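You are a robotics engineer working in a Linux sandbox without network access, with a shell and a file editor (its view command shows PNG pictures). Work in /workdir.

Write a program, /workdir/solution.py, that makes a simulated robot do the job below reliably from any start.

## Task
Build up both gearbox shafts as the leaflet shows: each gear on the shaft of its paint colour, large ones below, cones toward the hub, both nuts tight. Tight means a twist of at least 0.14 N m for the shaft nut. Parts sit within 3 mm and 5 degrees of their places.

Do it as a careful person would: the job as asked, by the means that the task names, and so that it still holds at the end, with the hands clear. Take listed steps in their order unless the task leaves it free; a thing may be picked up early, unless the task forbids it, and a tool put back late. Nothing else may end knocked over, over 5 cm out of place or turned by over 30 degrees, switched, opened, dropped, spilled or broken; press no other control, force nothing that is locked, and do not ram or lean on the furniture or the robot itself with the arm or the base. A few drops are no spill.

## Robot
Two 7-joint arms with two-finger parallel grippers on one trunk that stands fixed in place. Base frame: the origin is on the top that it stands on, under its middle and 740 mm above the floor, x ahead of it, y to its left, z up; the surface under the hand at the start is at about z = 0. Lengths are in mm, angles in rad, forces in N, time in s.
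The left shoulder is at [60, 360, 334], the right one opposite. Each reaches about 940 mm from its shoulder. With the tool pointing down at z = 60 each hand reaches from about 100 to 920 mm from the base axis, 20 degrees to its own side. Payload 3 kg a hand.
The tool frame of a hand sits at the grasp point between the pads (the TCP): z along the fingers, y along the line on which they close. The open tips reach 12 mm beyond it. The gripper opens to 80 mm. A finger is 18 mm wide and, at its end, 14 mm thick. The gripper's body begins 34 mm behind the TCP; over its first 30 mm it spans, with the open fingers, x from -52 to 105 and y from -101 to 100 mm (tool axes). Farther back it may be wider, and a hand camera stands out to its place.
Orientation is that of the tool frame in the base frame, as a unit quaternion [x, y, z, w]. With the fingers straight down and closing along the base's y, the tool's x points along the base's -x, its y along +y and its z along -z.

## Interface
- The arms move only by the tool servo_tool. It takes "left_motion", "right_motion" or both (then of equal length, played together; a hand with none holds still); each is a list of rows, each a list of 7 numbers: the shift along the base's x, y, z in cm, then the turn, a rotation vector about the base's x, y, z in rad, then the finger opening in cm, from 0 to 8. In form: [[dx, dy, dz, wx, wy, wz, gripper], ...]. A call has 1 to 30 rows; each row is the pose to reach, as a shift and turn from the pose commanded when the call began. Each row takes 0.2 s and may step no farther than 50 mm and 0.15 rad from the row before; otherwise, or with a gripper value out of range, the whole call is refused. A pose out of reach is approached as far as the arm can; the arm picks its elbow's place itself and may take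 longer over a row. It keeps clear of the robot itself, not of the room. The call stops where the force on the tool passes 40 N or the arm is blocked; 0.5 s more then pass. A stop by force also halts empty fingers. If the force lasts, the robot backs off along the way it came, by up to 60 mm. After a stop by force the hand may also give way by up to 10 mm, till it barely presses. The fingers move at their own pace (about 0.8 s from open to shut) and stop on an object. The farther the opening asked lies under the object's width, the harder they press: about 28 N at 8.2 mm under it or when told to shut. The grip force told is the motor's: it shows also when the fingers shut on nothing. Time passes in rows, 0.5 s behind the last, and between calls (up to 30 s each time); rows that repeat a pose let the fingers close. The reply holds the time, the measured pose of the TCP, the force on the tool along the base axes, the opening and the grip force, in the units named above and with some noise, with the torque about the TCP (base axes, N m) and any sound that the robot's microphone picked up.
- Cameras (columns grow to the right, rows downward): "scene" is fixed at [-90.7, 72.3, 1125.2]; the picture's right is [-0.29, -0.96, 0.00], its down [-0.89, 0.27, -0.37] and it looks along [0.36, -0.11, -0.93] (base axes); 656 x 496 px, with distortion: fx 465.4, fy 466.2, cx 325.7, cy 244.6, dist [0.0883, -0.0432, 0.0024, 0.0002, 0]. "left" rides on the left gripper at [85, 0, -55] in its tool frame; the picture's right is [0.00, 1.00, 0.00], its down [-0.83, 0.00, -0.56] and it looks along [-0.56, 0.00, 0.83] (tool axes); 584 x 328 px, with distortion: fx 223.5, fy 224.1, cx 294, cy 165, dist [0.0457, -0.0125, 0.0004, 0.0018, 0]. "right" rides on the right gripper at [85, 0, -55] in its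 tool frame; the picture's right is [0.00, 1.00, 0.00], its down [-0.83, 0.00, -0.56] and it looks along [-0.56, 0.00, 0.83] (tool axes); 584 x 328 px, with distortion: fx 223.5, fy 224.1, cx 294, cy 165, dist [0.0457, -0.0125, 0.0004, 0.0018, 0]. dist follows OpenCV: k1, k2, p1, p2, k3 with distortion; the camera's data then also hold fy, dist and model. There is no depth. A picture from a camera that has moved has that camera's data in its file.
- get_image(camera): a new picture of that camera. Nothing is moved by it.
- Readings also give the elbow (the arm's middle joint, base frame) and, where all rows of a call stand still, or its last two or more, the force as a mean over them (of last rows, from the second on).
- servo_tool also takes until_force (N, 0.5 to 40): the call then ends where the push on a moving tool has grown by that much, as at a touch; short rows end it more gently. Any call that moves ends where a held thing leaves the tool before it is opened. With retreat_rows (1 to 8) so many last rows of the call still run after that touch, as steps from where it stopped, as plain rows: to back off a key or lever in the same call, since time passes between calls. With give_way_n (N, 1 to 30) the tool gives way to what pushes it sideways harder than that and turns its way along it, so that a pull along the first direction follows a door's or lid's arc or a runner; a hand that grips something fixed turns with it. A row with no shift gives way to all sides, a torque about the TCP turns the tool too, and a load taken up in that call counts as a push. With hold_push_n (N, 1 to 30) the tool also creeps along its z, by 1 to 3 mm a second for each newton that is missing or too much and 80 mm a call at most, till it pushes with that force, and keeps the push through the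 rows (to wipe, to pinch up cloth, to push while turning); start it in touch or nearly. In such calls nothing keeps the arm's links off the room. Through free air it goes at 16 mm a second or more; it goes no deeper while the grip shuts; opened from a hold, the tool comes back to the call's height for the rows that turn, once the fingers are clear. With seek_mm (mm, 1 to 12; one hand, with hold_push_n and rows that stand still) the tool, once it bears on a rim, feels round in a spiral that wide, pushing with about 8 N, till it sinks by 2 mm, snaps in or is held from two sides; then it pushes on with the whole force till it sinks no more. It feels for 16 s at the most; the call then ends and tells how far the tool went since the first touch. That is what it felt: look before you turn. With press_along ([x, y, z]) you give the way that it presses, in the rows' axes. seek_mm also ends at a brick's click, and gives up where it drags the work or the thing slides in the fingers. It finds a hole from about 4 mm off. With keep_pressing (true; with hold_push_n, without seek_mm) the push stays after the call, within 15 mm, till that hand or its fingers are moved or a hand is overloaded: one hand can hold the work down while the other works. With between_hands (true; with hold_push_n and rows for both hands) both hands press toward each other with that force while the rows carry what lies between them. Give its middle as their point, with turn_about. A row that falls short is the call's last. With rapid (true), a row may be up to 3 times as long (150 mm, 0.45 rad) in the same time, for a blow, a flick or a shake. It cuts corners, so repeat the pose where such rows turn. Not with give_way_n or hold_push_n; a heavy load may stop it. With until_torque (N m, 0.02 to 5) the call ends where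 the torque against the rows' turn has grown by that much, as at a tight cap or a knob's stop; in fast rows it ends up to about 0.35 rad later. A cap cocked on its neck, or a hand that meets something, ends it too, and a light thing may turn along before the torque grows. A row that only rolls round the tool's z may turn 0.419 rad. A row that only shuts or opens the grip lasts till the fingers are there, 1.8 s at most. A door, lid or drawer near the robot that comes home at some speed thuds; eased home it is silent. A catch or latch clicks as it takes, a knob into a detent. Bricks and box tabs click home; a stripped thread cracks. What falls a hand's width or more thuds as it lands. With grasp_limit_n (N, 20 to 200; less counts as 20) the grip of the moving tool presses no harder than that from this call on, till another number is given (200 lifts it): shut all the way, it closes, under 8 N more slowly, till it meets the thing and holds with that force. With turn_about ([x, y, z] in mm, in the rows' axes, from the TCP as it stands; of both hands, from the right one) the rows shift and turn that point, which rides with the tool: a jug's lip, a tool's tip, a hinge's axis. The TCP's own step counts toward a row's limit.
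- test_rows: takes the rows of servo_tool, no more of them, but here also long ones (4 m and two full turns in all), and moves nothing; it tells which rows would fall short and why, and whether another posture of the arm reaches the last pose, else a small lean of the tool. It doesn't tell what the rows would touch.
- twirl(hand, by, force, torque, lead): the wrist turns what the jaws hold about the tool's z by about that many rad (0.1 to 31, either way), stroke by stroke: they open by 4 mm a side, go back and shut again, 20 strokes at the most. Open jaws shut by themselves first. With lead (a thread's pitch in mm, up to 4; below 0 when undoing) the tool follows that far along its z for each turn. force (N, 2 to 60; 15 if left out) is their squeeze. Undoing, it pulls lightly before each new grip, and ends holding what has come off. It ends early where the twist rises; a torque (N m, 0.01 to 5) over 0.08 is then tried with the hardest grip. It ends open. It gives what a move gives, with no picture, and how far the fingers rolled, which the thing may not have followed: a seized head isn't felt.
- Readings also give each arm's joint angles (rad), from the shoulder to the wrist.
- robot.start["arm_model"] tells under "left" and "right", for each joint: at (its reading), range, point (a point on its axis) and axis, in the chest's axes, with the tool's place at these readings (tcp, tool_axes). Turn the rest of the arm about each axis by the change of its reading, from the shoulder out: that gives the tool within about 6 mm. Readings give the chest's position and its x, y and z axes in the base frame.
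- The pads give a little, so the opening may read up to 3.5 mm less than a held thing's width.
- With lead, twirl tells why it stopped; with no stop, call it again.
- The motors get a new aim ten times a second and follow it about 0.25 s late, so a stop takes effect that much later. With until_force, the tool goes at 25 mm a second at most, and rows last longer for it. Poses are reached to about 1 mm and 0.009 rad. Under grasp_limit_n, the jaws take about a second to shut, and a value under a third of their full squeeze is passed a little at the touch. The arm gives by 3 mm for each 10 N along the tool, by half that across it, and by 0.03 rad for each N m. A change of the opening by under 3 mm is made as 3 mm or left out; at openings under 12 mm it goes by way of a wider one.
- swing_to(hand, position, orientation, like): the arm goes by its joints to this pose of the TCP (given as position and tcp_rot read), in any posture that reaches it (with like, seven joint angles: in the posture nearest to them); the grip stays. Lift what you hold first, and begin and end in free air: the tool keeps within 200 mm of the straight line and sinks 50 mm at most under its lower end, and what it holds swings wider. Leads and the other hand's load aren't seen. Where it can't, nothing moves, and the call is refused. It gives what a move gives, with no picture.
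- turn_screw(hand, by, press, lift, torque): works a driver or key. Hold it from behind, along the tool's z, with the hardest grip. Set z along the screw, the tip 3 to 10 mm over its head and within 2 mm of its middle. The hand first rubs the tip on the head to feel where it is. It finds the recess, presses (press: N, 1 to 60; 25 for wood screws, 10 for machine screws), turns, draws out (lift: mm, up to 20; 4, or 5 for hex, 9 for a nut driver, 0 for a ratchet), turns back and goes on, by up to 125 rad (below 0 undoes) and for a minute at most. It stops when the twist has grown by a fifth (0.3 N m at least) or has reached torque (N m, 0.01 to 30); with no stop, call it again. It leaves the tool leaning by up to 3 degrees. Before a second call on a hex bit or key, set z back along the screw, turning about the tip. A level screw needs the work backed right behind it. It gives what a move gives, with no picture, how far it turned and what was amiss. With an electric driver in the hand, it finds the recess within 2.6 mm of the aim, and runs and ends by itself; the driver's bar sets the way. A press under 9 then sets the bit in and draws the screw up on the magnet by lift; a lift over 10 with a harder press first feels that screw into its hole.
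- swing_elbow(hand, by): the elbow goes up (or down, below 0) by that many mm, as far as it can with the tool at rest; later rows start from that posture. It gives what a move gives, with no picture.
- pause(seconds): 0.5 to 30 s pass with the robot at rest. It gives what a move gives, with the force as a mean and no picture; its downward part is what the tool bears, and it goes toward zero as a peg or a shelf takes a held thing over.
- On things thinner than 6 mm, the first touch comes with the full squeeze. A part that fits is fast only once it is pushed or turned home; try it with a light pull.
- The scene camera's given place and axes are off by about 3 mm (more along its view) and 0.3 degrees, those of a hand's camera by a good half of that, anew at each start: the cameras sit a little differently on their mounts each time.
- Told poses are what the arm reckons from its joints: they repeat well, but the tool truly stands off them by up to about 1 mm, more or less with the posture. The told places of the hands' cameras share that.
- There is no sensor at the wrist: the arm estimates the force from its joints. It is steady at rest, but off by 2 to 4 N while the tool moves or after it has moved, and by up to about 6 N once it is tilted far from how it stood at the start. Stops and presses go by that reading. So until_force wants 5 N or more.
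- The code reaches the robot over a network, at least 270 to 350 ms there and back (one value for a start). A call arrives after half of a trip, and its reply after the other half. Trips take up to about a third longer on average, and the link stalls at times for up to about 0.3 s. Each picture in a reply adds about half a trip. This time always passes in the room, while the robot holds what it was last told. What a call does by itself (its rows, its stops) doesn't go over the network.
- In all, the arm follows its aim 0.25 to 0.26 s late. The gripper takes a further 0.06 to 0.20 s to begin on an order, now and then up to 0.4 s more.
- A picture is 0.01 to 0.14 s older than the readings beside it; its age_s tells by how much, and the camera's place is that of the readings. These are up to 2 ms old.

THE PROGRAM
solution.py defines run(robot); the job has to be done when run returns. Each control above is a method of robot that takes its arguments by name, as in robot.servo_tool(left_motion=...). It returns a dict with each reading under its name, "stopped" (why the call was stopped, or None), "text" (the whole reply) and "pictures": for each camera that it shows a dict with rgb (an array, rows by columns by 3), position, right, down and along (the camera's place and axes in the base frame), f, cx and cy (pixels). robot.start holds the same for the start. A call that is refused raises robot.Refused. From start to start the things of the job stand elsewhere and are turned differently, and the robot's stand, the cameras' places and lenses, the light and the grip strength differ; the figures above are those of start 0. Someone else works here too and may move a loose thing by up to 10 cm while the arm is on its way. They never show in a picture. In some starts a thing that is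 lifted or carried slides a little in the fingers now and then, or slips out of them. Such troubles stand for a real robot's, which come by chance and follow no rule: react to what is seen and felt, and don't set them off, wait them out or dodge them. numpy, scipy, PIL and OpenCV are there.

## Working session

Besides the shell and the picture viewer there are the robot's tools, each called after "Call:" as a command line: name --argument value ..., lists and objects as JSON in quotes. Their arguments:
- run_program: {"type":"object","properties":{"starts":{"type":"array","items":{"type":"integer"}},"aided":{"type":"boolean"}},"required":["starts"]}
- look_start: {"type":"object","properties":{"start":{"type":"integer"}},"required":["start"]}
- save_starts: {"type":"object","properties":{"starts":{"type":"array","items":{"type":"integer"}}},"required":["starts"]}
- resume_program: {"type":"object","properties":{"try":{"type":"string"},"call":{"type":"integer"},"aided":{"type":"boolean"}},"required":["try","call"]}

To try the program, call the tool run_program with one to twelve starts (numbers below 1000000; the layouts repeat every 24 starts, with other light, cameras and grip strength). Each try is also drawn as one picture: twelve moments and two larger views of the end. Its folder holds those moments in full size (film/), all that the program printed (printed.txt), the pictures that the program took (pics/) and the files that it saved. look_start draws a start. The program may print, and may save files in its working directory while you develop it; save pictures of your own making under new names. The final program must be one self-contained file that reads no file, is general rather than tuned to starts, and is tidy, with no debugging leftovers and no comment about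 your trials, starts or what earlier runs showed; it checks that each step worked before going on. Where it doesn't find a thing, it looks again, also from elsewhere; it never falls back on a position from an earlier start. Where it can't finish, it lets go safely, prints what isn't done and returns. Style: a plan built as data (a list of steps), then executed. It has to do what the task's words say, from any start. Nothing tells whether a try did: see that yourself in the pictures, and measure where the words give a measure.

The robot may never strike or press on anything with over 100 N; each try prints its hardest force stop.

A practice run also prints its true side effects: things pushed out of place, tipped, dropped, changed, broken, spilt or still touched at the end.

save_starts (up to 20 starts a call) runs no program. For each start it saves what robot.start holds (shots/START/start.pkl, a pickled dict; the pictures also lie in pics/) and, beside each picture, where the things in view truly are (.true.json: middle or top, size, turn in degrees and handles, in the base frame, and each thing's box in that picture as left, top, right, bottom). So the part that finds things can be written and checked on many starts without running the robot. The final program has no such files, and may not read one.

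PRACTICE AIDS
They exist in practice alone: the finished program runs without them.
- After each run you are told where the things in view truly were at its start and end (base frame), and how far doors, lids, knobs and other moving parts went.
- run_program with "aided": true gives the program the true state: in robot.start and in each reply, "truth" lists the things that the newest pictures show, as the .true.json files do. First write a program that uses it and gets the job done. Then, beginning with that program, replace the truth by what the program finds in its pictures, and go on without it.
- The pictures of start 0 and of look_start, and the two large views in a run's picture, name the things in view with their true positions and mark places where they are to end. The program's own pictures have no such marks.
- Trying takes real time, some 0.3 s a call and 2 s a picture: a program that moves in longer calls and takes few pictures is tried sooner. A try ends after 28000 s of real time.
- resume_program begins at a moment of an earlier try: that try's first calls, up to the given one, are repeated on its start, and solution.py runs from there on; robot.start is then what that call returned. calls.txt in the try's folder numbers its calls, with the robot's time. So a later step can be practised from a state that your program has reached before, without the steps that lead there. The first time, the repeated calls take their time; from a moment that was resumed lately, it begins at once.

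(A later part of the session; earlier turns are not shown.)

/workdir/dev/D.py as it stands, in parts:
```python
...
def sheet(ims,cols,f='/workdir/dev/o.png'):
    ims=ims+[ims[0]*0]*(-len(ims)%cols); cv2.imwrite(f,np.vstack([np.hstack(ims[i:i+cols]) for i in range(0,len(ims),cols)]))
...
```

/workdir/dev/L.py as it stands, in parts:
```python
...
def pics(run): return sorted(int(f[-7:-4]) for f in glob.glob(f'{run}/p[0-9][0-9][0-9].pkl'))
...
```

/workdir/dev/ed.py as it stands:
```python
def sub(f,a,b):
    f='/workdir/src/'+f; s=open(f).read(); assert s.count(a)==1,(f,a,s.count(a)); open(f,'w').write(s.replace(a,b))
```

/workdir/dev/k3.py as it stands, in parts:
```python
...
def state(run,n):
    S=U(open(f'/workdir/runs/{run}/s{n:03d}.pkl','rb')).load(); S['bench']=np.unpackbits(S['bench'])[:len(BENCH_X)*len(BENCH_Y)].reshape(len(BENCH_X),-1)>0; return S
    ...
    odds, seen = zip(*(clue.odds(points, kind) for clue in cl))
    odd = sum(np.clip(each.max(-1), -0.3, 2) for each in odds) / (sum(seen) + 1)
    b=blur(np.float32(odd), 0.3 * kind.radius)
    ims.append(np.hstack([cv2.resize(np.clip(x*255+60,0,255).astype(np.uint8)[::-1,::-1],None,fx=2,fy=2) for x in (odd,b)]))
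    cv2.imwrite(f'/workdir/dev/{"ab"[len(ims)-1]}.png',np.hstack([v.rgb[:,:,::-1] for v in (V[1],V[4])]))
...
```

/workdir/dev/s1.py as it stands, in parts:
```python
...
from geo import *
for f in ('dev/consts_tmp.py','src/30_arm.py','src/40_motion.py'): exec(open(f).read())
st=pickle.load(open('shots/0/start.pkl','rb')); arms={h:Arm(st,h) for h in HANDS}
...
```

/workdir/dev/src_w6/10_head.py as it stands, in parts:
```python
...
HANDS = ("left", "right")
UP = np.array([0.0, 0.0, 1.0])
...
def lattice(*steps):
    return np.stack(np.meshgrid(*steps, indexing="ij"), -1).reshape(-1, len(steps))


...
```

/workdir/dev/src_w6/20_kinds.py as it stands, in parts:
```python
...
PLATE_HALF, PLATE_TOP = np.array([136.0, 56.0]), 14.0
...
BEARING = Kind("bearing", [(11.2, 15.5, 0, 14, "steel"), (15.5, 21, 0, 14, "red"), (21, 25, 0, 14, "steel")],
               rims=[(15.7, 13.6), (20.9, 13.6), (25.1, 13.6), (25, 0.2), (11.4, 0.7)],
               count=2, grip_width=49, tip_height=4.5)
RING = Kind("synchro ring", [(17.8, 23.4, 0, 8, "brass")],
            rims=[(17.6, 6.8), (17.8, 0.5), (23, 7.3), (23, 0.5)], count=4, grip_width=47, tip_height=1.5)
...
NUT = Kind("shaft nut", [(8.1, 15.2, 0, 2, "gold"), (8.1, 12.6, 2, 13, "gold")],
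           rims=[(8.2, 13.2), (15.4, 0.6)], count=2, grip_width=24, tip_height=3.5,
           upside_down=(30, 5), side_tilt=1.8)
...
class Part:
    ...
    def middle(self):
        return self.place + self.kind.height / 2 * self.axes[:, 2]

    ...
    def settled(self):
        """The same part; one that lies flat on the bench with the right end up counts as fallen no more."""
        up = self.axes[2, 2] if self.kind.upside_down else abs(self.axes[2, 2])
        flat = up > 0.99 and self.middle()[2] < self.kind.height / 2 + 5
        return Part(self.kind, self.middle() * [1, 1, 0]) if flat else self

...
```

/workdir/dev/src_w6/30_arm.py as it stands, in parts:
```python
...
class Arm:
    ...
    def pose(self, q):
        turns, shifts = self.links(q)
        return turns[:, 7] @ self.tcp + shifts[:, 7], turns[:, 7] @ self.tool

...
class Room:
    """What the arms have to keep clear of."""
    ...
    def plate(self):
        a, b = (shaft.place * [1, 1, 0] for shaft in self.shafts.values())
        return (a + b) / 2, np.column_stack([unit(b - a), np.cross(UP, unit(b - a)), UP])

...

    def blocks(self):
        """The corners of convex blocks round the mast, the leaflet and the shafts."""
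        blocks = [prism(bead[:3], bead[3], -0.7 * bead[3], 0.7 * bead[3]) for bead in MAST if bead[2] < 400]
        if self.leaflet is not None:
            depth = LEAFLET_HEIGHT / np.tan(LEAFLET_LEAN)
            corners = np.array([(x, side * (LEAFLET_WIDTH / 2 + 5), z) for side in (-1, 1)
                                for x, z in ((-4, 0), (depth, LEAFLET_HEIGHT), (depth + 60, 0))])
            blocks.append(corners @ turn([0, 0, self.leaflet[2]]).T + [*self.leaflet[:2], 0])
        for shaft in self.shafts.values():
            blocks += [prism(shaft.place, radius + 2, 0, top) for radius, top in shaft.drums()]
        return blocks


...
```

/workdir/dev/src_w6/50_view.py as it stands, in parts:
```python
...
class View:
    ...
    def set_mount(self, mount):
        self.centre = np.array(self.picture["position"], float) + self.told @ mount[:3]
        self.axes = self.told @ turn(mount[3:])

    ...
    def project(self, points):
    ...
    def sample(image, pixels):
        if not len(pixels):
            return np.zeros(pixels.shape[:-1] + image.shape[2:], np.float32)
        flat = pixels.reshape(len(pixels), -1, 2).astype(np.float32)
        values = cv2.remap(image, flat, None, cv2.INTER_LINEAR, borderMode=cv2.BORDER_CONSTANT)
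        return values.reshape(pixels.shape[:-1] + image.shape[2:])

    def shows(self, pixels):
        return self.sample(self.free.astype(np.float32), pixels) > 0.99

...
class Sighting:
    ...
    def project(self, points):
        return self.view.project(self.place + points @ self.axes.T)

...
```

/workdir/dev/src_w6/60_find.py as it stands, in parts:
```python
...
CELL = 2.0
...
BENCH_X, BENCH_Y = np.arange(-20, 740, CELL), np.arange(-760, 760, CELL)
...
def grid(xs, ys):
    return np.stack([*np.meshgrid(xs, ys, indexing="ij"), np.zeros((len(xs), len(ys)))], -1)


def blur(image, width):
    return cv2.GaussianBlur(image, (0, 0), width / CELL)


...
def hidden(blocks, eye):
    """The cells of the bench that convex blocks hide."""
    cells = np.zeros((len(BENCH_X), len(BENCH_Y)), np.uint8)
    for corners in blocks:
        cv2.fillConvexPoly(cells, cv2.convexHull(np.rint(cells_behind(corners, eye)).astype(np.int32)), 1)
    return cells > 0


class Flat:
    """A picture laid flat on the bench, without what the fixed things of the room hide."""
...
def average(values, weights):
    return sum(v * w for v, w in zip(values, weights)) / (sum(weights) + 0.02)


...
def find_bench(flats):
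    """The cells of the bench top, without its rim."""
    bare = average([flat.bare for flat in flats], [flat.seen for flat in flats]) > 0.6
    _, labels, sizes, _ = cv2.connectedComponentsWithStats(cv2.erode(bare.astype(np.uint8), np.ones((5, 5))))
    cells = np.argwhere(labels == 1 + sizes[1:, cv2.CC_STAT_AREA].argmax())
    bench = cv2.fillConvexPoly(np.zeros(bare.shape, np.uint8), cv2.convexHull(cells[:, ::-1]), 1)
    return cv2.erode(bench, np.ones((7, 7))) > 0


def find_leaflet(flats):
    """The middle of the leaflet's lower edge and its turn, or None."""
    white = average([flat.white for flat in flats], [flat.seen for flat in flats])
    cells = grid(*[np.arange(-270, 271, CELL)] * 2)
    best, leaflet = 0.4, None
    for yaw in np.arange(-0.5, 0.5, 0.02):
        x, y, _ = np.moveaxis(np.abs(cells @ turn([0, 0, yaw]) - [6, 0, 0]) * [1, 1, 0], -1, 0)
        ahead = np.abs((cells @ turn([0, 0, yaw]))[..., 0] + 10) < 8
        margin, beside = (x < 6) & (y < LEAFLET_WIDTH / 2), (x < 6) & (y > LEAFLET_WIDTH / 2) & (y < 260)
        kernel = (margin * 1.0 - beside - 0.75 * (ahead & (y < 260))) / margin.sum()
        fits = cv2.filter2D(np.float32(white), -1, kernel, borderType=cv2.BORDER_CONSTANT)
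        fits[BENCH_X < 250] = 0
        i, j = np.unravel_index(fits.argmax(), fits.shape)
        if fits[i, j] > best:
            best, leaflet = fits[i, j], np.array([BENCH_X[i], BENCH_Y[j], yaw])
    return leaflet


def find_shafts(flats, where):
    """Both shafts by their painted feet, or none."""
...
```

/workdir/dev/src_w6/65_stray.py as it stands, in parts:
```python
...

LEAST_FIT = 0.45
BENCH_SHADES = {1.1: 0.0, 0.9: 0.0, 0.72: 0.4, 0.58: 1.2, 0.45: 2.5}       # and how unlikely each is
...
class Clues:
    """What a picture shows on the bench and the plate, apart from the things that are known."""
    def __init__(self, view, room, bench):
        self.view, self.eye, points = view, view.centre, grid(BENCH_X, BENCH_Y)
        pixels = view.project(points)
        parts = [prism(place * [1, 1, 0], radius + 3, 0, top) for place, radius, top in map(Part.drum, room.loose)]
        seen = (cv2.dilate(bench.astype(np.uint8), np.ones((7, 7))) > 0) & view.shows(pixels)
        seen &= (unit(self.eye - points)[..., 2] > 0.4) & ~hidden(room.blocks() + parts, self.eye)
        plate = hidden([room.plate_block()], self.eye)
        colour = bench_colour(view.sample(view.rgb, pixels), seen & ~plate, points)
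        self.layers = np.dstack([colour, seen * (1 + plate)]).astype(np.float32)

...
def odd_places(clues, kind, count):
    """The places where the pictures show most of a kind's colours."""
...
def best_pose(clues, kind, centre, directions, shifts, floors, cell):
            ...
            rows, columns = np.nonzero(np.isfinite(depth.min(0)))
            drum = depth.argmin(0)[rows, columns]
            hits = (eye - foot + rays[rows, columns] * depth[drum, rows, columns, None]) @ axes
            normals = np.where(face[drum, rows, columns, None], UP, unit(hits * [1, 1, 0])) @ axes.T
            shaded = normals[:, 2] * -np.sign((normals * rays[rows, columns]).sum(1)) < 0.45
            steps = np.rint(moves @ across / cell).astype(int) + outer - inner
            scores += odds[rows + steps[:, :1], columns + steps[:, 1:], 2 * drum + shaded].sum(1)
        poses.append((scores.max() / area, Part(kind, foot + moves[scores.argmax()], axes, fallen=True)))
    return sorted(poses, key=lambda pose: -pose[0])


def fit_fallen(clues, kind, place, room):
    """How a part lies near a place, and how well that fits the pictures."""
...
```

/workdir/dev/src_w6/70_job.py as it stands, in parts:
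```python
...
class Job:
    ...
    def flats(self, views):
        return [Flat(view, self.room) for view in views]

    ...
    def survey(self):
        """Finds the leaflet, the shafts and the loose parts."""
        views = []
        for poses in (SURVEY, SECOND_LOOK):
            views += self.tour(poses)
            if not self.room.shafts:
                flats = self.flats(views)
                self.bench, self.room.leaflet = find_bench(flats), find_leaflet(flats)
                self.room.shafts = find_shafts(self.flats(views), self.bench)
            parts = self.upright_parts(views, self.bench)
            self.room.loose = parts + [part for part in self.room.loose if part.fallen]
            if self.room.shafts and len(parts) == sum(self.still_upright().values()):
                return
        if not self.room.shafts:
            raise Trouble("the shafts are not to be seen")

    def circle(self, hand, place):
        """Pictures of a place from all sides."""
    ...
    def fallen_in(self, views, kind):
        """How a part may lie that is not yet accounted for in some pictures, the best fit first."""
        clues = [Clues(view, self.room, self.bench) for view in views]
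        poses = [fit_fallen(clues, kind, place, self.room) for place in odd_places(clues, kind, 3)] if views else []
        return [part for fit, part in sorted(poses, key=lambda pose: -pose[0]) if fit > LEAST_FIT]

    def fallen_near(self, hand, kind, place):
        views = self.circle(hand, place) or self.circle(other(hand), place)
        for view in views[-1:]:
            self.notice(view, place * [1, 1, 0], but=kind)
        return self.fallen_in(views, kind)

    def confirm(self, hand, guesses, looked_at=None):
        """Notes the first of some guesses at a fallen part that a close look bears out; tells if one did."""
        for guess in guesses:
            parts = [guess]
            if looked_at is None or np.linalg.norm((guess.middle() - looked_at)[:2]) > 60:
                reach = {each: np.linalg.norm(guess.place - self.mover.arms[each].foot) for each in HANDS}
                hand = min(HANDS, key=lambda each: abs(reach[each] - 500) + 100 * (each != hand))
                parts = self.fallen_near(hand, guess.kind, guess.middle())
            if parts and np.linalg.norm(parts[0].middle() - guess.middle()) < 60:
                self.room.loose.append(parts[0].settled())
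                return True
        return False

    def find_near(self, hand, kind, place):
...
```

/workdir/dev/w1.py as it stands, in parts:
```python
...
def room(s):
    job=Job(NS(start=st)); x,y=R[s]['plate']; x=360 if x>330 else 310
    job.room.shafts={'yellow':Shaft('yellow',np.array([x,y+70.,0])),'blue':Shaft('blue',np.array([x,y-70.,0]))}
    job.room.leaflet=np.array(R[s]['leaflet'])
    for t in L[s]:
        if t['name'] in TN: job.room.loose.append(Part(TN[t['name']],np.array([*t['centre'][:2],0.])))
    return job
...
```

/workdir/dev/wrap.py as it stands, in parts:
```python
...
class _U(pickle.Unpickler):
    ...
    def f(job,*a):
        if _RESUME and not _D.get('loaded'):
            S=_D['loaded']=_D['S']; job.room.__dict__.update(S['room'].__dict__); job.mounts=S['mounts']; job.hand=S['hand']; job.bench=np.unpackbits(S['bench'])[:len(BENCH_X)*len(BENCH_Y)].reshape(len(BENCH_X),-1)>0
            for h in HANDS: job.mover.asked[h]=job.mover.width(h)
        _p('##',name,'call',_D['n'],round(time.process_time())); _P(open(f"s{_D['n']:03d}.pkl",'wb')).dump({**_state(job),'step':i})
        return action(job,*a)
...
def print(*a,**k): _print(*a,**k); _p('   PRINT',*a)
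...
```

View /workdir/dev/o.png

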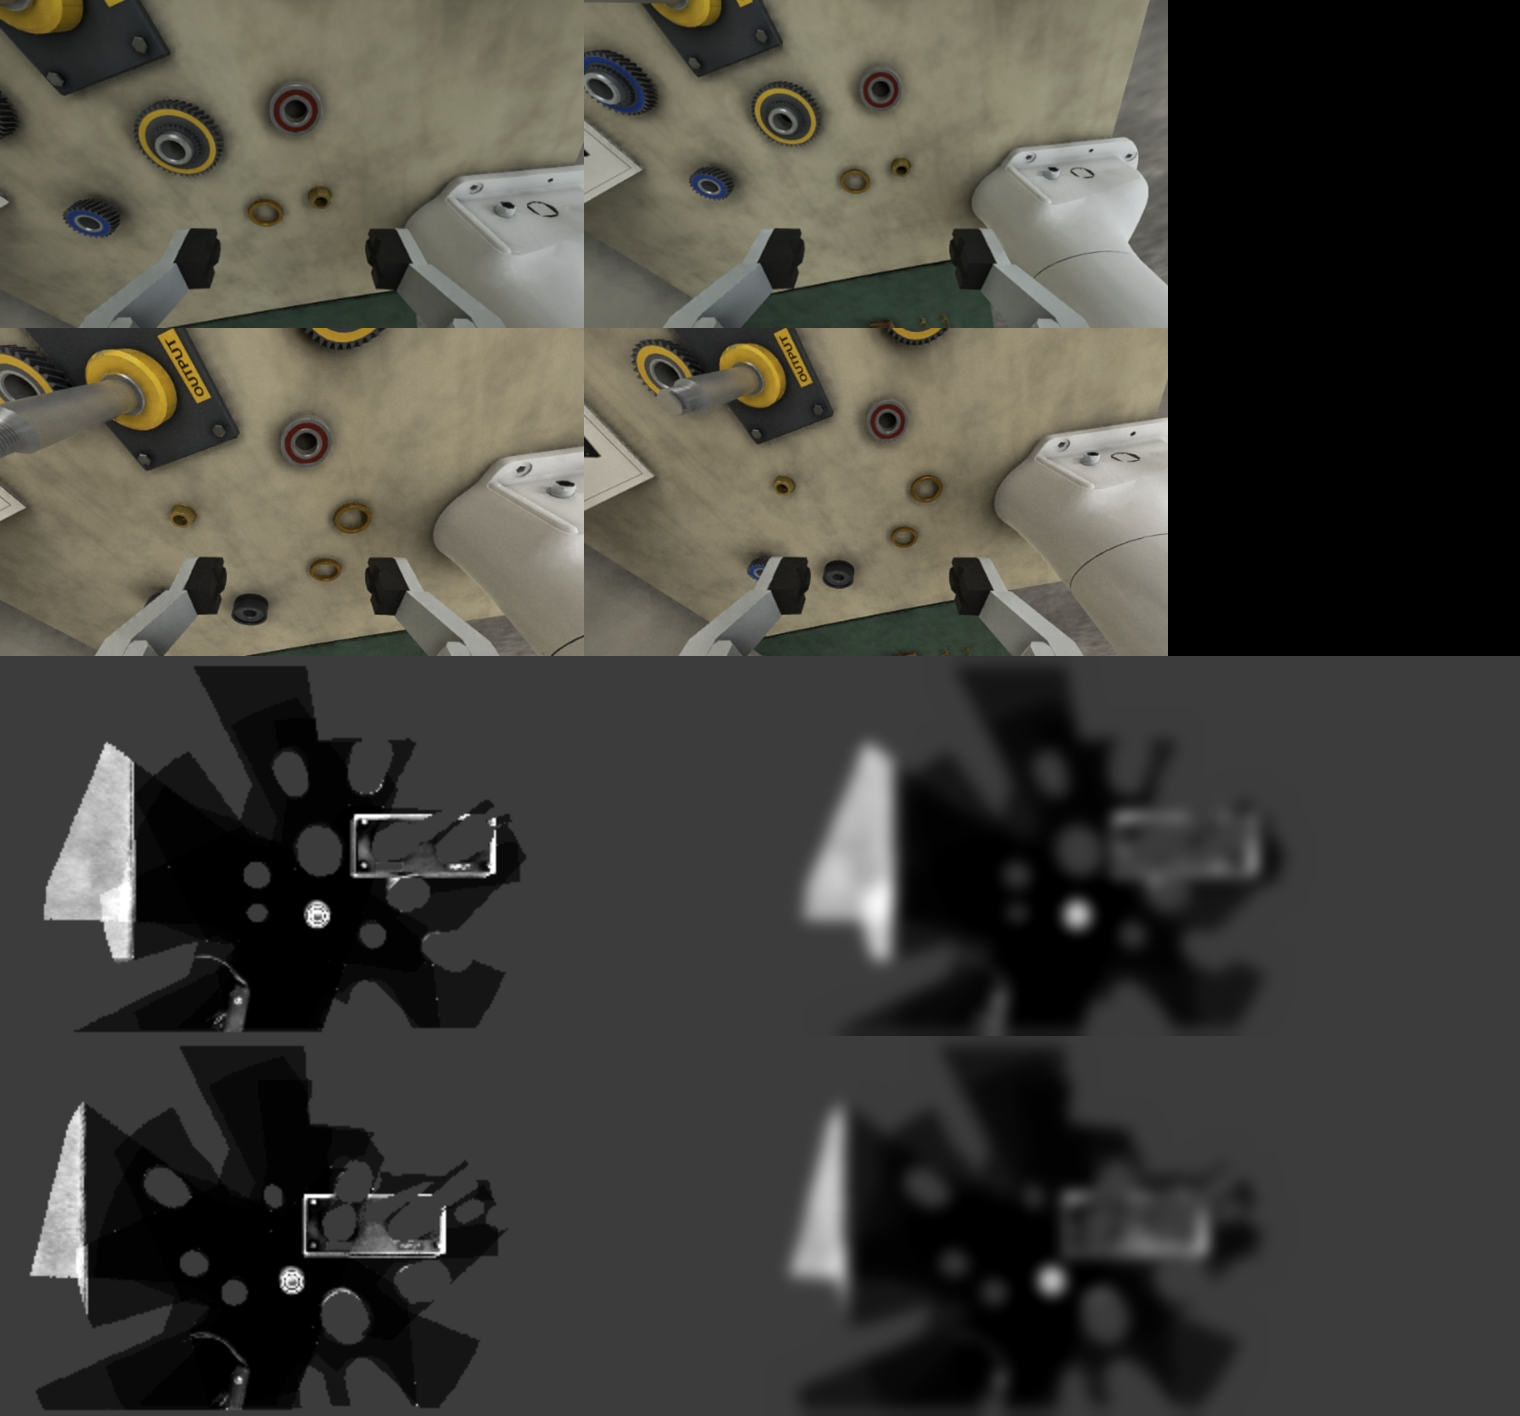

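```bash
cd /workdir/dev && ls -d ../runs/*/ | wc -l; ls ../runs/*/s0[5-7]*.pkl | awk -F/ '{print $3}' | uniq | tr '\n' ' '; cat > k4.py <<'EOF'
from k3 import *
def closing(flats):
    bare = average([flat.bare for flat in flats], [flat.seen for flat in flats]) > 0.6
    _, labels, sizes, _ = cv2.connectedComponentsWithStats(cv2.erode(bare.astype(np.uint8), np.ones((5, 5))))
    top=np.uint8(labels == 1 + sizes[1:, cv2.CC_STAT_AREA].argmax())
    r=int(150/CELL); P=np.pad(top,r+2)
    out=cv2.distanceTransform(1-P,cv2.DIST_L2,5)>r
    return top,(cv2.distanceTransform(1-np.uint8(out),cv2.DIST_L2,5)>r+3)[r+2:-r-2,r+2:-r-2]
ims=[]
for run in sorted(glob.glob('/workdir/runs/046*'))+sorted(glob.glob('/workdir/runs/040*')):
    ss=sorted(int(f[-7:-4]) for f in glob.glob(run+'/s[0-9]*.pkl')); S=state(os.path.basename(run),ss[1])
    V=[PV(run,n) for n in pics(run) if n<=ss[1]]; F=[Flat(v,Room()) for v in V]
    top,cl=closing(F); im=np.dstack([S['bench']*120,cl*120,top*120]).astype(np.uint8)
    for p in S['room'].loose: cv2.circle(im,(int((p.place[1]-BENCH_Y[0])/2),int((p.place[0]-BENCH_X[0])/2)),3,(0,255,255),-1)
    ims.append(cv2.resize(im[::-1,::-1],None,fx=.6,fy=.6))
sheet(ims,3)
EOF
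python k4.py
```

```text
89
027_start73 028_start74 028_start75 028_start76 028_start77 028_start78 028_start79 032_start80 032_start81 032_start82 032_start83 032_start84 032_start98 039_start100 039_start103 039_start109 039_start111 039_start80 039_start81 039_start92 040_start101 040_start110 040_start91 040_start98 046_start109 046_start110 046_start135 046_start83 046_start84 046_start98 
```

View /workdir/dev/o.png

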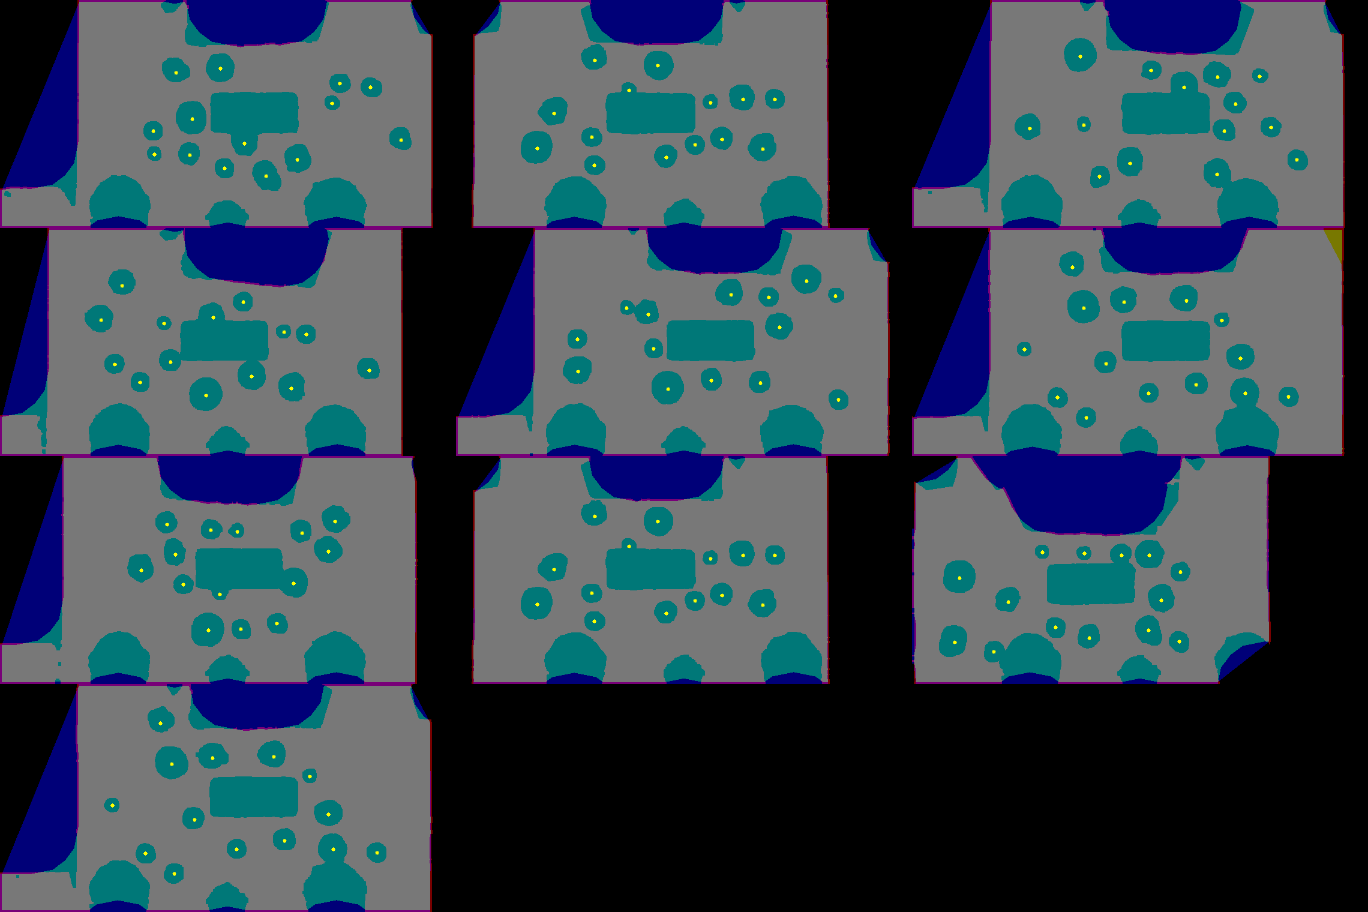

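```bash
cd /workdir/dev && python - <<'EOF'
from ed import sub
sub('60_find.py','''def find_leaflet(flats):''','''def find_mats(flats):
    """The cells under things that are far wider than any part."""
    covered = average([flat.seen - flat.bare for flat in flats], [flat.seen for flat in flats]) > 0.5
    disc = cv2.getStructuringElement(cv2.MORPH_ELLIPSE, (65, 65))
    return cv2.dilate(cv2.morphologyEx(covered.astype(np.uint8), cv2.MORPH_OPEN, disc), np.ones((9, 9))) > 0


def find_leaflet(flats):''')
sub('70_job.py','''                self.room.shafts = find_shafts(self.flats(views), self.bench)
''','''                self.room.shafts = find_shafts(self.flats(views), self.bench)
                self.bench &= ~find_mats(self.flats(views))
''')
sub('65_stray.py','''    odd = sum(np.clip(each.max(-1), -0.3, 2) for each in odds) / (sum(seen) + 1)
    odd, places = blur(np.float32(odd), 0.3 * kind.radius), []
''','''    odd = np.float32(sum(np.clip(each.max(-1), -0.3, 2) for each in odds) / (sum(seen) + 1))
    odd, places = blur(odd, 0.3 * kind.radius) - 0.7 * blur(odd, kind.radius), []
''')
EOF
cat > k5.py <<'EOF'
from k3 import *
ims=[]
runs=sorted(glob.glob('/workdir/runs/046*'))+sorted(glob.glob('/workdir/runs/040*'))+sorted(glob.glob('/workdir/runs/039*'))
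for run in runs[int(sys.argv[1])::2]:
    ss=sorted(int(f[-7:-4]) for f in glob.glob(run+'/s[0-9]*.pkl')); S=state(os.path.basename(run),ss[3]); room=S['room']
    V=[PV(run,n) for n in pics(run) if n<=ss[1]]; F=[Flat(v,room) for v in V]
    for v in V: v.set_mount(S['mounts'][v.hand])
    bench=S['bench']&~find_mats(F); im=np.dstack([S['bench']*120,bench*120,bench*0]).astype(np.uint8)
    for p in S['room'].loose: cv2.circle(im,(int((p.place[1]-BENCH_Y[0])/2),int((p.place[0]-BENCH_X[0])/2)),3,(0,255,255),-1)
    ims.append(cv2.resize(im[::-1,::-1],None,fx=.5,fy=.5))
    out=[]
    for kind in (BEARING,RING,NUT):
        gone=[p for p in room.loose if p.kind is kind][-1]
        cl=[Clues(v,replace(room,loose=[p for p in room.loose if p is not gone]),bench) for v in V]
        R=[fit_fallen(cl,kind,p,room) for p in odd_places(cl,kind,3)]
        out.append(kind.name[-4:]+' '+' '.join(f"{f:.2f}"+('*' if np.linalg.norm(p.middle()-gone.middle())<8 else f'@{p.middle()[0]:.0f},{p.middle()[1]:.0f}') for f,p in R))
    print(run[-12:],' | '.join(out),flush=True)
sheet(ims,3,f'/workdir/dev/m{sys.argv[1]}.png')
EOF
(python k5.py 0 > /tmp/a0 2>&1 & python k5.py 1 > /tmp/a1 2>&1; wait); cat /tmp/a0 /tmp/a1
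```

```text
046_start109 ring -0.03@282,-567 0.13@156,536 0.23@670,531 | ring 0.37@323,-19 0.63* 0.00@352,-163 |  nut 1.10* 0.90@319,-14 0.86@319,-26
046_start135 ring 0.13* 0.16@144,538 0.21@648,528 | ring 0.35@316,-19 0.72* 0.05@163,116 |  nut 1.25* 0.81@316,-29 0.82@316,-11
/046_start84 ring 0.34* 0.14@226,55 0.08@160,536 | ring 0.33@317,-20 0.48* 0.00@400,-323 |  nut 1.21* 1.04@320,-22 1.01@320,-11
040_start101 ring 0.26* 0.37@649,593 0.08@148,586 | ring 0.36@321,29 0.64* 0.00@348,287 |  nut 1.26* 0.90@321,34 0.88@321,24
/040_start91 ring 0.21* -0.03@266,85 -0.24@260,59 | ring 0.34@268,231 0.73* 0.00@250,-74 |  nut 1.28* 0.89@268,225 0.92@269,235
039_start100 ring 0.28* -0.31@260,-45 -0.03@266,-10 | ring 0.31@268,127 0.74* 0.24@269,122 |  nut 1.37* 0.99@270,139 1.02@269,131
Traceback (most recent call last):
  File "/workdir/dev/k5.py", line 5, in <module>
    ss=sorted(int(f[-7:-4]) for f in glob.glob(run+'/s[0-9]*.pkl')); S=state(os.path.basename(run),ss[3]); room=S['room']
                                                                                                   ~~^^^
IndexError: list index out of range
046_start110 ring 0.04* -0.56@373,3 -0.07@331,43 | ring 0.45@320,180 0.56* 0.00@399,-199 |  nut 1.40* 1.01@318,175 1.07@319,188
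/046_start83 ring 0.11* -0.01@315,-56 0.10@142,639 | ring 0.39@325,76 0.64* 0.00@423,421 |  nut 1.22* 0.93@320,85 0.84@319,76
/046_start98 ring 0.07* -0.49@413,-202 -0.09@337,-167 | ring 0.40@329,-20 0.55* 0.00@488,-156 |  nut 1.28* 0.85@318,-15 0.82@320,-24
040_start110 ring 0.05* -0.57@373,3 -0.07@331,41 | ring 0.49@322,182 0.60* 0.00@406,-196 |  nut 1.41* 1.00@317,175 1.00@317,176
/040_start98 ring 0.05* 0.29@643,530 0.13@158,536 | ring 0.39@324,-17 0.65* 0.00@351,-160 |  nut 1.22* 0.89@319,-14 0.90@318,-11
Traceback (most recent call last):
  File "/workdir/dev/k5.py", line 5, in <module>
    ss=sorted(int(f[-7:-4]) for f in glob.glob(run+'/s[0-9]*.pkl')); S=state(os.path.basename(run),ss[3]); room=S['room']
                                                                                                   ~~^^^
IndexError: list index out of range
```

View /workdir/dev/m0.png

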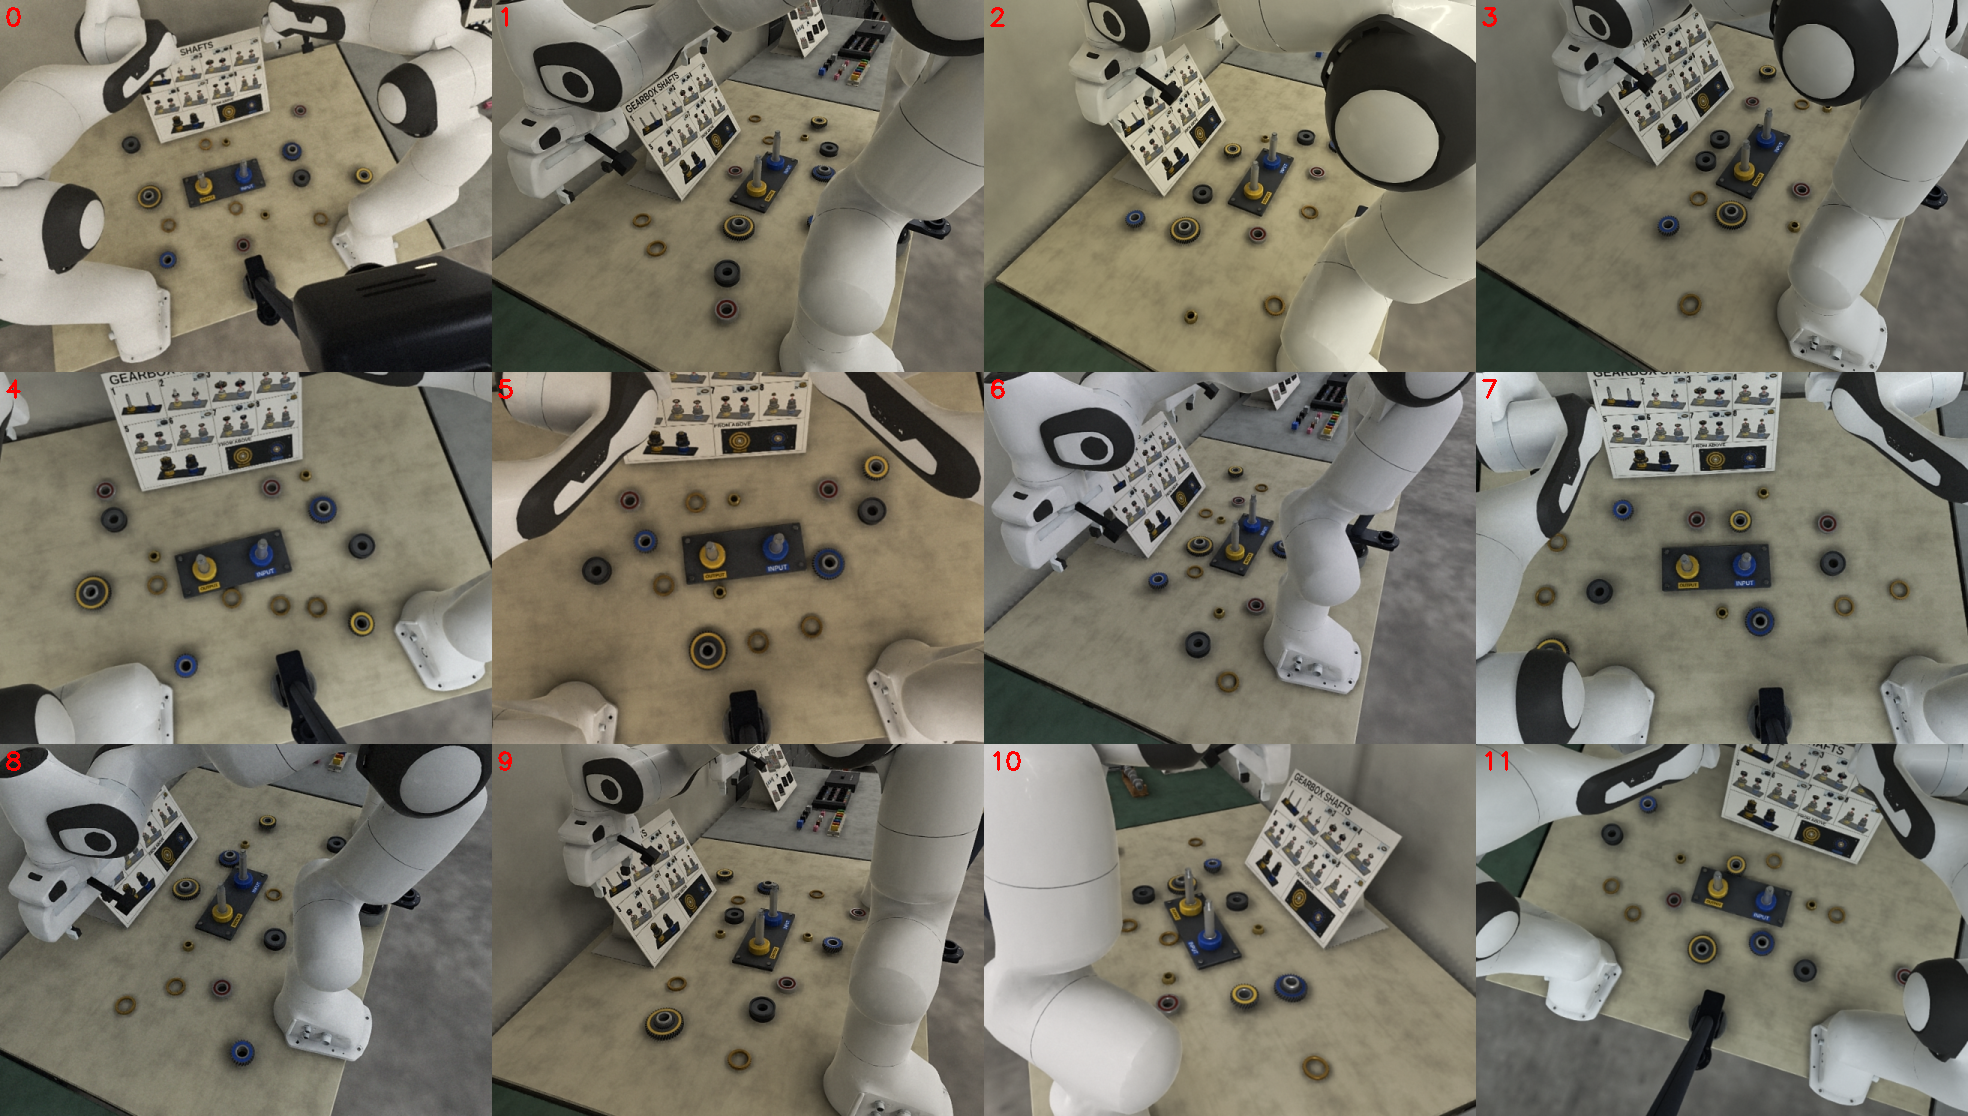

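```bash
cd /workdir/dev && cat > k6.py <<'EOF'
from k3 import *
ims=[]
for run in ['046_start109','046_start110','040_start91','039_start100']:
    ss=sorted(int(f[-7:-4]) for f in glob.glob('/workdir/runs/'+run+'/s[0-9]*.pkl')); S=state(run,ss[3]); room=S['room']
    V=[PV('/workdir/runs/'+run,n) for n in pics('/workdir/runs/'+run) if ss[1]<n<=ss[3]]
    m,ax=room.plate(); print(m,ax[:,0])
    P=grid(np.arange(-80,80,.5),np.arange(-160,160,.5))[...,[1,0,2]]@ax.T+m+14*UP
    for v in V: v.set_mount(S['mounts'][v.hand])
    A=np.array([np.where(v.shows(v.project(P))[...,None],v.sample(v.rgb,v.project(P)),np.nan) for v in V])
    im=np.nan_to_num(np.nanmedian(A,0))[:,:,::-1].astype(np.uint8).copy()
    for t in range(0,640,20): im[::20,t]=255
    ims.append(gam(im,0.7))
sheet(ims,2)
EOF
python k6.py 2>&1 | grep -v Warn
```

```text
[359.95 -89.59   0.  ] [ 0. -1.  0.]
[359.83 109.91  -0.  ] [ 0. -1.  0.]
[309.76 160.25   0.  ] [ 0. -1.  0.]
[310.19  59.7    0.  ] [-0. -1.  0.]
```

View /workdir/dev/o.png

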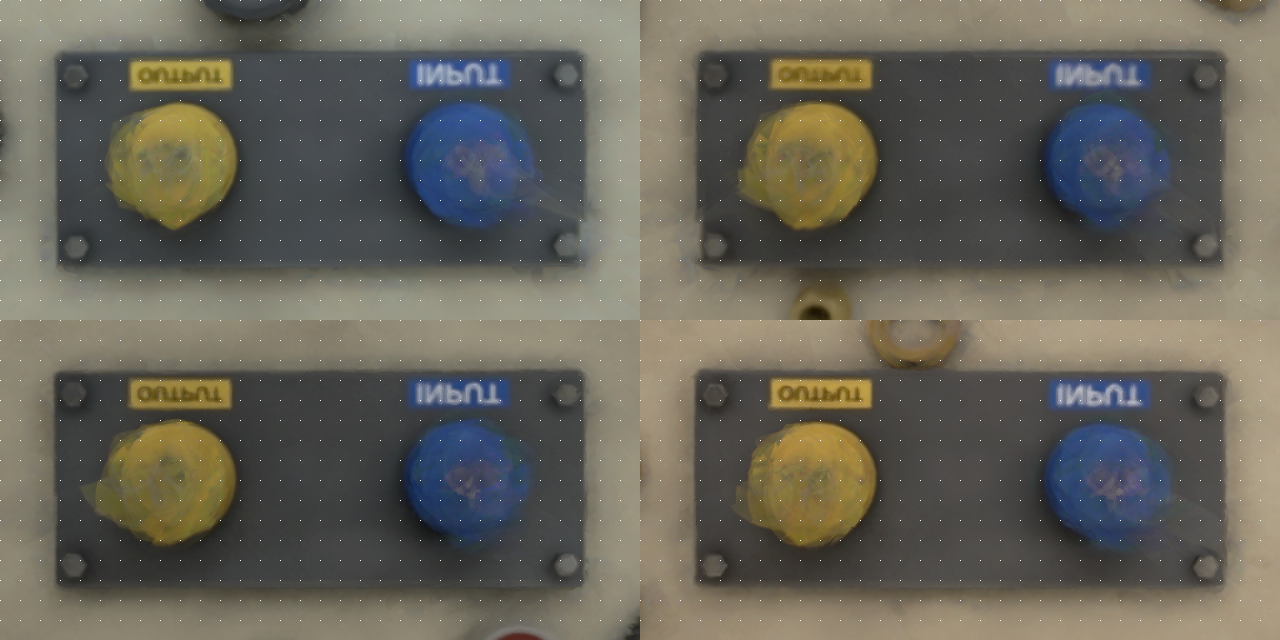

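```bash
cd /workdir/dev && python - <<'EOF'
from ed import sub
sub('30_arm.py','''    def blocks(self):''','''    def label_blocks(self):
        return [shaft.place + lattice([-29, 29], [-54, -31], [PLATE_TOP]) @ self.plate()[1].T
                for shaft in self.shafts.values()]

    def blocks(self):''')
sub('65_stray.py','''~hidden(room.blocks() + parts, self.eye)''','''~hidden(room.blocks() + room.label_blocks() + parts, self.eye)''')
sub('65_stray.py','LEAST_FIT = 0.45','LEAST_FIT = 0.42')
sub('60_find.py','''    disc = cv2.getStructuringElement(cv2.MORPH_ELLIPSE, (65, 65))
    return cv2.dilate(cv2.morphologyEx(covered.astype(np.uint8), cv2.MORPH_OPEN, disc), np.ones((9, 9))) > 0''',
'''    return cv2.dilate(cv2.erode(covered.astype(np.uint8), np.ones((61, 61))), np.ones((71, 71))) > 0''')
sub('70_job.py','''        """How a part may lie that is not yet accounted for in some pictures, the best fit first."""''','''        """How a part may lie that is not yet accounted for in some pictures, as (fit, part), the best first."""''')
sub('70_job.py','''        return [part for fit, part in sorted(poses, key=lambda pose: -pose[0]) if fit > LEAST_FIT]''','''        return sorted(poses, key=lambda pose: -pose[0])''')
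sub('70_job.py','''        for guess in guesses:
            parts = [guess]
            if looked_at is None or np.linalg.norm((guess.middle() - looked_at)[:2]) > 60:
                reach = {each: np.linalg.norm(guess.place - self.mover.arms[each].foot) for each in HANDS}
                hand = min(HANDS, key=lambda each: abs(reach[each] - 500) + 100 * (each != hand))
                parts = self.fallen_near(hand, guess.kind, guess.middle())
            if parts and np.linalg.norm(parts[0].middle() - guess.middle()) < 60:
                self.room.loose.append(parts[0].settled())
                return True
        return False
''','''        for fit, guess in guesses:
            poses = [(fit, guess)]
            if fit > -0.1 and (looked_at is None or np.linalg.norm((guess.middle() - looked_at)[:2]) > 60):
                reach = {each: np.linalg.norm(guess.place - self.mover.arms[each].foot) for each in HANDS}
                hand = min(HANDS, key=lambda each: abs(reach[each] - 500) + 100 * (each != hand))
                poses = self.fallen_near(hand, guess.kind, guess.middle())
            for close_fit, part in poses:
                if close_fit > LEAST_FIT and np.linalg.norm(part.middle() - guess.middle()) < 60:
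                    self.room.loose.append(part.settled())
                    return True
        return False
''')
EOF
sed -i "s#+sorted(glob.glob('/workdir/runs/039\*'))#+[f'/workdir/runs/039_start{s}' for s in (100,109,111,92)]#; s#for kind in (BEARING,RING,NUT)#for kind in (BEARING,RING,NUT,HUB)#" k5.py
(python k5.py 0 > /tmp/a0 2>&1 & python k5.py 1 > /tmp/a1 2>&1; wait); cat /tmp/a0 /tmp/a1
```

```text
046_start109 ring -0.03@282,-567 0.30@662,531 0.14@273,-55 | ring 0.63* 0.00@350,-161 0.00@196,-232 |  nut 1.10* 0.00@170,8 0.00@293,244 |  hub 1.55* 0.59@657,529 0.11@267,-55
046_start135 ring 0.13* 0.23@663,532 0.09@317,369 | ring 0.72* 0.05@163,116 0.00@347,-28 |  nut 1.25* 0.21@160,124 0.21@511,-46 |  hub 1.58* 0.49@650,530 -0.02@366,-5
/046_start84 ring 0.34* 0.27@653,529 0.14@226,55 | ring 0.48* 0.00@400,-323 0.00@350,-161 |  nut 1.21* 0.00@326,99 0.08@366,354 |  hub 1.75* 0.52@662,538 0.22@221,56
040_start101 ring 0.26* 0.16@656,568 0.13@183,66 | ring 0.64* 0.00@348,287 0.00@412,-340 |  nut 1.26* 0.23@488,-25 0.00@315,148 |  hub 1.84* 0.42@650,579 0.21@177,66
/040_start91 ring 0.21* -0.25@261,59 0.18@137,614 | ring 0.73* 0.00@250,-74 0.00@147,-31 |  nut 1.28* 0.00@341,-135 0.37@414,191 |  hub 1.85* -0.14@320,193 -0.03@319,80
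039_start100 ring 0.28* -0.32@261,-45 -0.60@325,-49 | ring 0.74* -0.05@236,73 0.00@263,-254 |  nut 1.37* 0.00@174,-23 0.00@299,251 |  hub 1.45* -0.15@316,97 -0.02@317,139
039_start111 ring 0.17* 0.32@661,531 -0.22@309,-189 | ring 0.42* 0.00@188,30 0.00@359,-30 |  nut 1.19* 0.34@327,180 0.00@478,-404 |  hub 1.58* 0.63@653,531 -0.17@369,-59
046_start110 ring 0.04* -0.56@373,3 -0.36@308,7 | ring 0.56* 0.00@399,-199 0.00@232,-264 |  nut 1.40* 0.00@398,-304 0.00@247,-39 |  hub 1.54* -0.13@369,141 -0.05@358,21
/046_start83 ring 0.11* 0.13@205,70 -0.27@309,-89 | ring 0.64* 0.00@423,421 0.00@195,-213 |  nut 1.22* 0.00@374,-262 0.00@481,-50 |  hub 1.47* -0.15@367,-32 -0.10@352,99
/046_start98 ring 0.07* -0.49@413,-202 -0.36@308,-193 | ring 0.55* 0.00@488,-156 0.00@484,49 |  nut 1.28* 0.30@430,-269 0.00@198,-33 |  hub 1.45* -0.13@364,-51 -0.07@358,-175
040_start110 ring 0.05* -0.57@373,3 -0.39@310,7 | ring 0.59* 0.00@406,-196 0.00@232,-264 |  nut 1.41* 0.00@398,-305 0.00@248,-36 |  hub 1.54* -0.16@368,75 -0.05@360,21
/040_start98 ring 0.05* 0.28@661,532 -0.26@309,-193 | ring 0.65* 0.00@282,108 0.00@362,-22 |  nut 1.22* 0.00@198,-33 0.00@331,382 |  hub 1.33* 0.60@654,532 -0.13@368,-51
039_start109 ring -0.02@283,-567 0.30@662,530 0.00@279,-60 | ring 0.63* -0.11@440,-459 0.00@350,-160 |  nut 1.11* 0.00@170,8 0.00@293,244 |  hub 1.56* 0.61@659,537 -0.06@329,-33
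/039_start92 ring 0.15* 0.41@174,731 0.47@227,732 | ring 0.69* 0.00@309,-299 0.00@461,-337 |  nut 1.21* 0.35@474,113 0.00@290,-87 |  hub 1.53* 0.90@176,731 0.84@269,728
```

View /workdir/dev/m0.png

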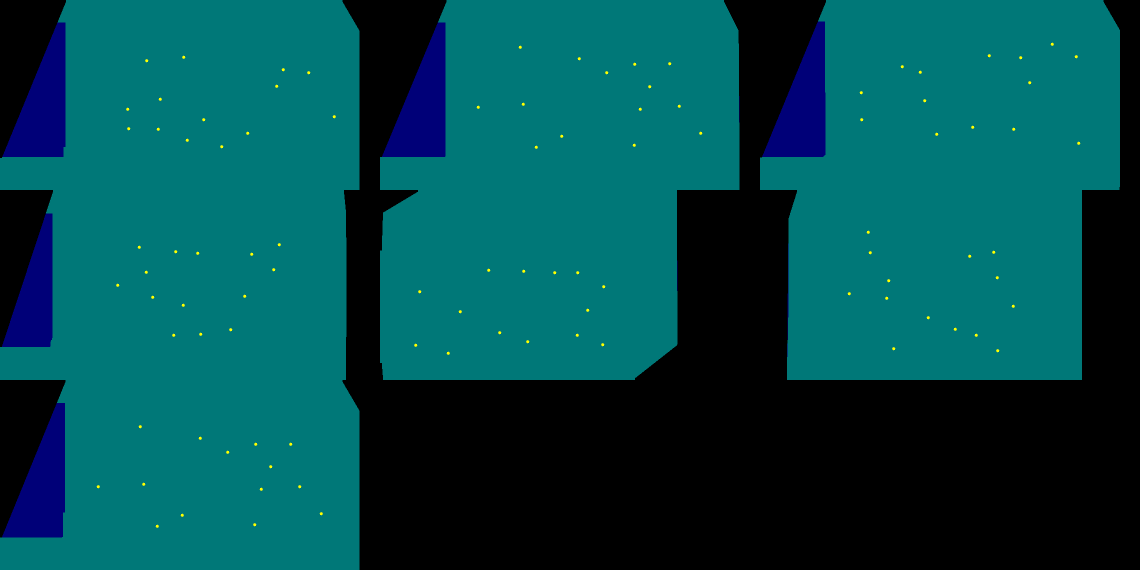

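```bash
cd /workdir/dev && python - <<'EOF'
from ed import sub
import re
s=open('/workdir/src/60_find.py').read(); a=s.index('def find_mats'); b=s.index('def find_leaflet'); open('/workdir/src/60_find.py','w').write(s[:a]+s[b:])
sub('70_job.py','''                self.bench &= ~find_mats(self.flats(views))
''','')
sub('60_find.py','''    cells = np.argwhere(labels == 1 + sizes[1:, cv2.CC_STAT_AREA].argmax())
''','''    cells = np.argwhere(labels == 1 + sizes[1:, cv2.CC_STAT_AREA].argmax())
    depths = np.bincount(cells[:, 1])
    first, *_, last = np.flatnonzero(depths > 0.5 * depths.max())
    cells = cells[(cells[:, 1] >= first) & (cells[:, 1] <= last)]
''')
sub('60_find.py','"""The cells of the bench top, without its rim."""','"""The cells of the bench top, without its rim and the benches beside it."""')
EOF
cat > k4.py <<'EOF'
from k3 import *
ims=[]
for run in sorted(set(os.path.dirname(f) for f in glob.glob('/workdir/runs/0[34]*/s0[1-3][0-9].pkl')))[int(sys.argv[1])::2]:
    ss=sorted(int(f[-7:-4]) for f in glob.glob(run+'/s[0-9]*.pkl'))
    try: S=state(os.path.basename(run),ss[1]); V=[PV(run,n) for n in pics(run) if n<=ss[1]]
    except Exception as e: continue
    F=[Flat(v,Room()) for v in V]; b=find_bench(F); bare = average([flat.bare for flat in F], [flat.seen for flat in F]) > 0.6
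    im=np.dstack([S['bench']*120,b*120,bare*120]).astype(np.uint8)
    for p in S['room'].loose: cv2.circle(im,(int((p.place[1]-BENCH_Y[0])/2),int((p.place[0]-BENCH_X[0])/2)),4,(0,255,255),-1)
    im=cv2.resize(im[::-1,::-1],None,fx=.4,fy=.4); cv2.putText(im,run[-6:],(3,14),0,0.5,(0,255,255),1); ims.append(im)
sheet(ims,5,f'/workdir/dev/m{sys.argv[1]}.png')
EOF
(python k4.py 0 & python k4.py 1; wait); python -c "
import cv2,numpy as np; cv2.imwrite('o.png',np.vstack([cv2.imread('m0.png'),cv2.imread('m1.png')]))"
```

```text
(no output)
```

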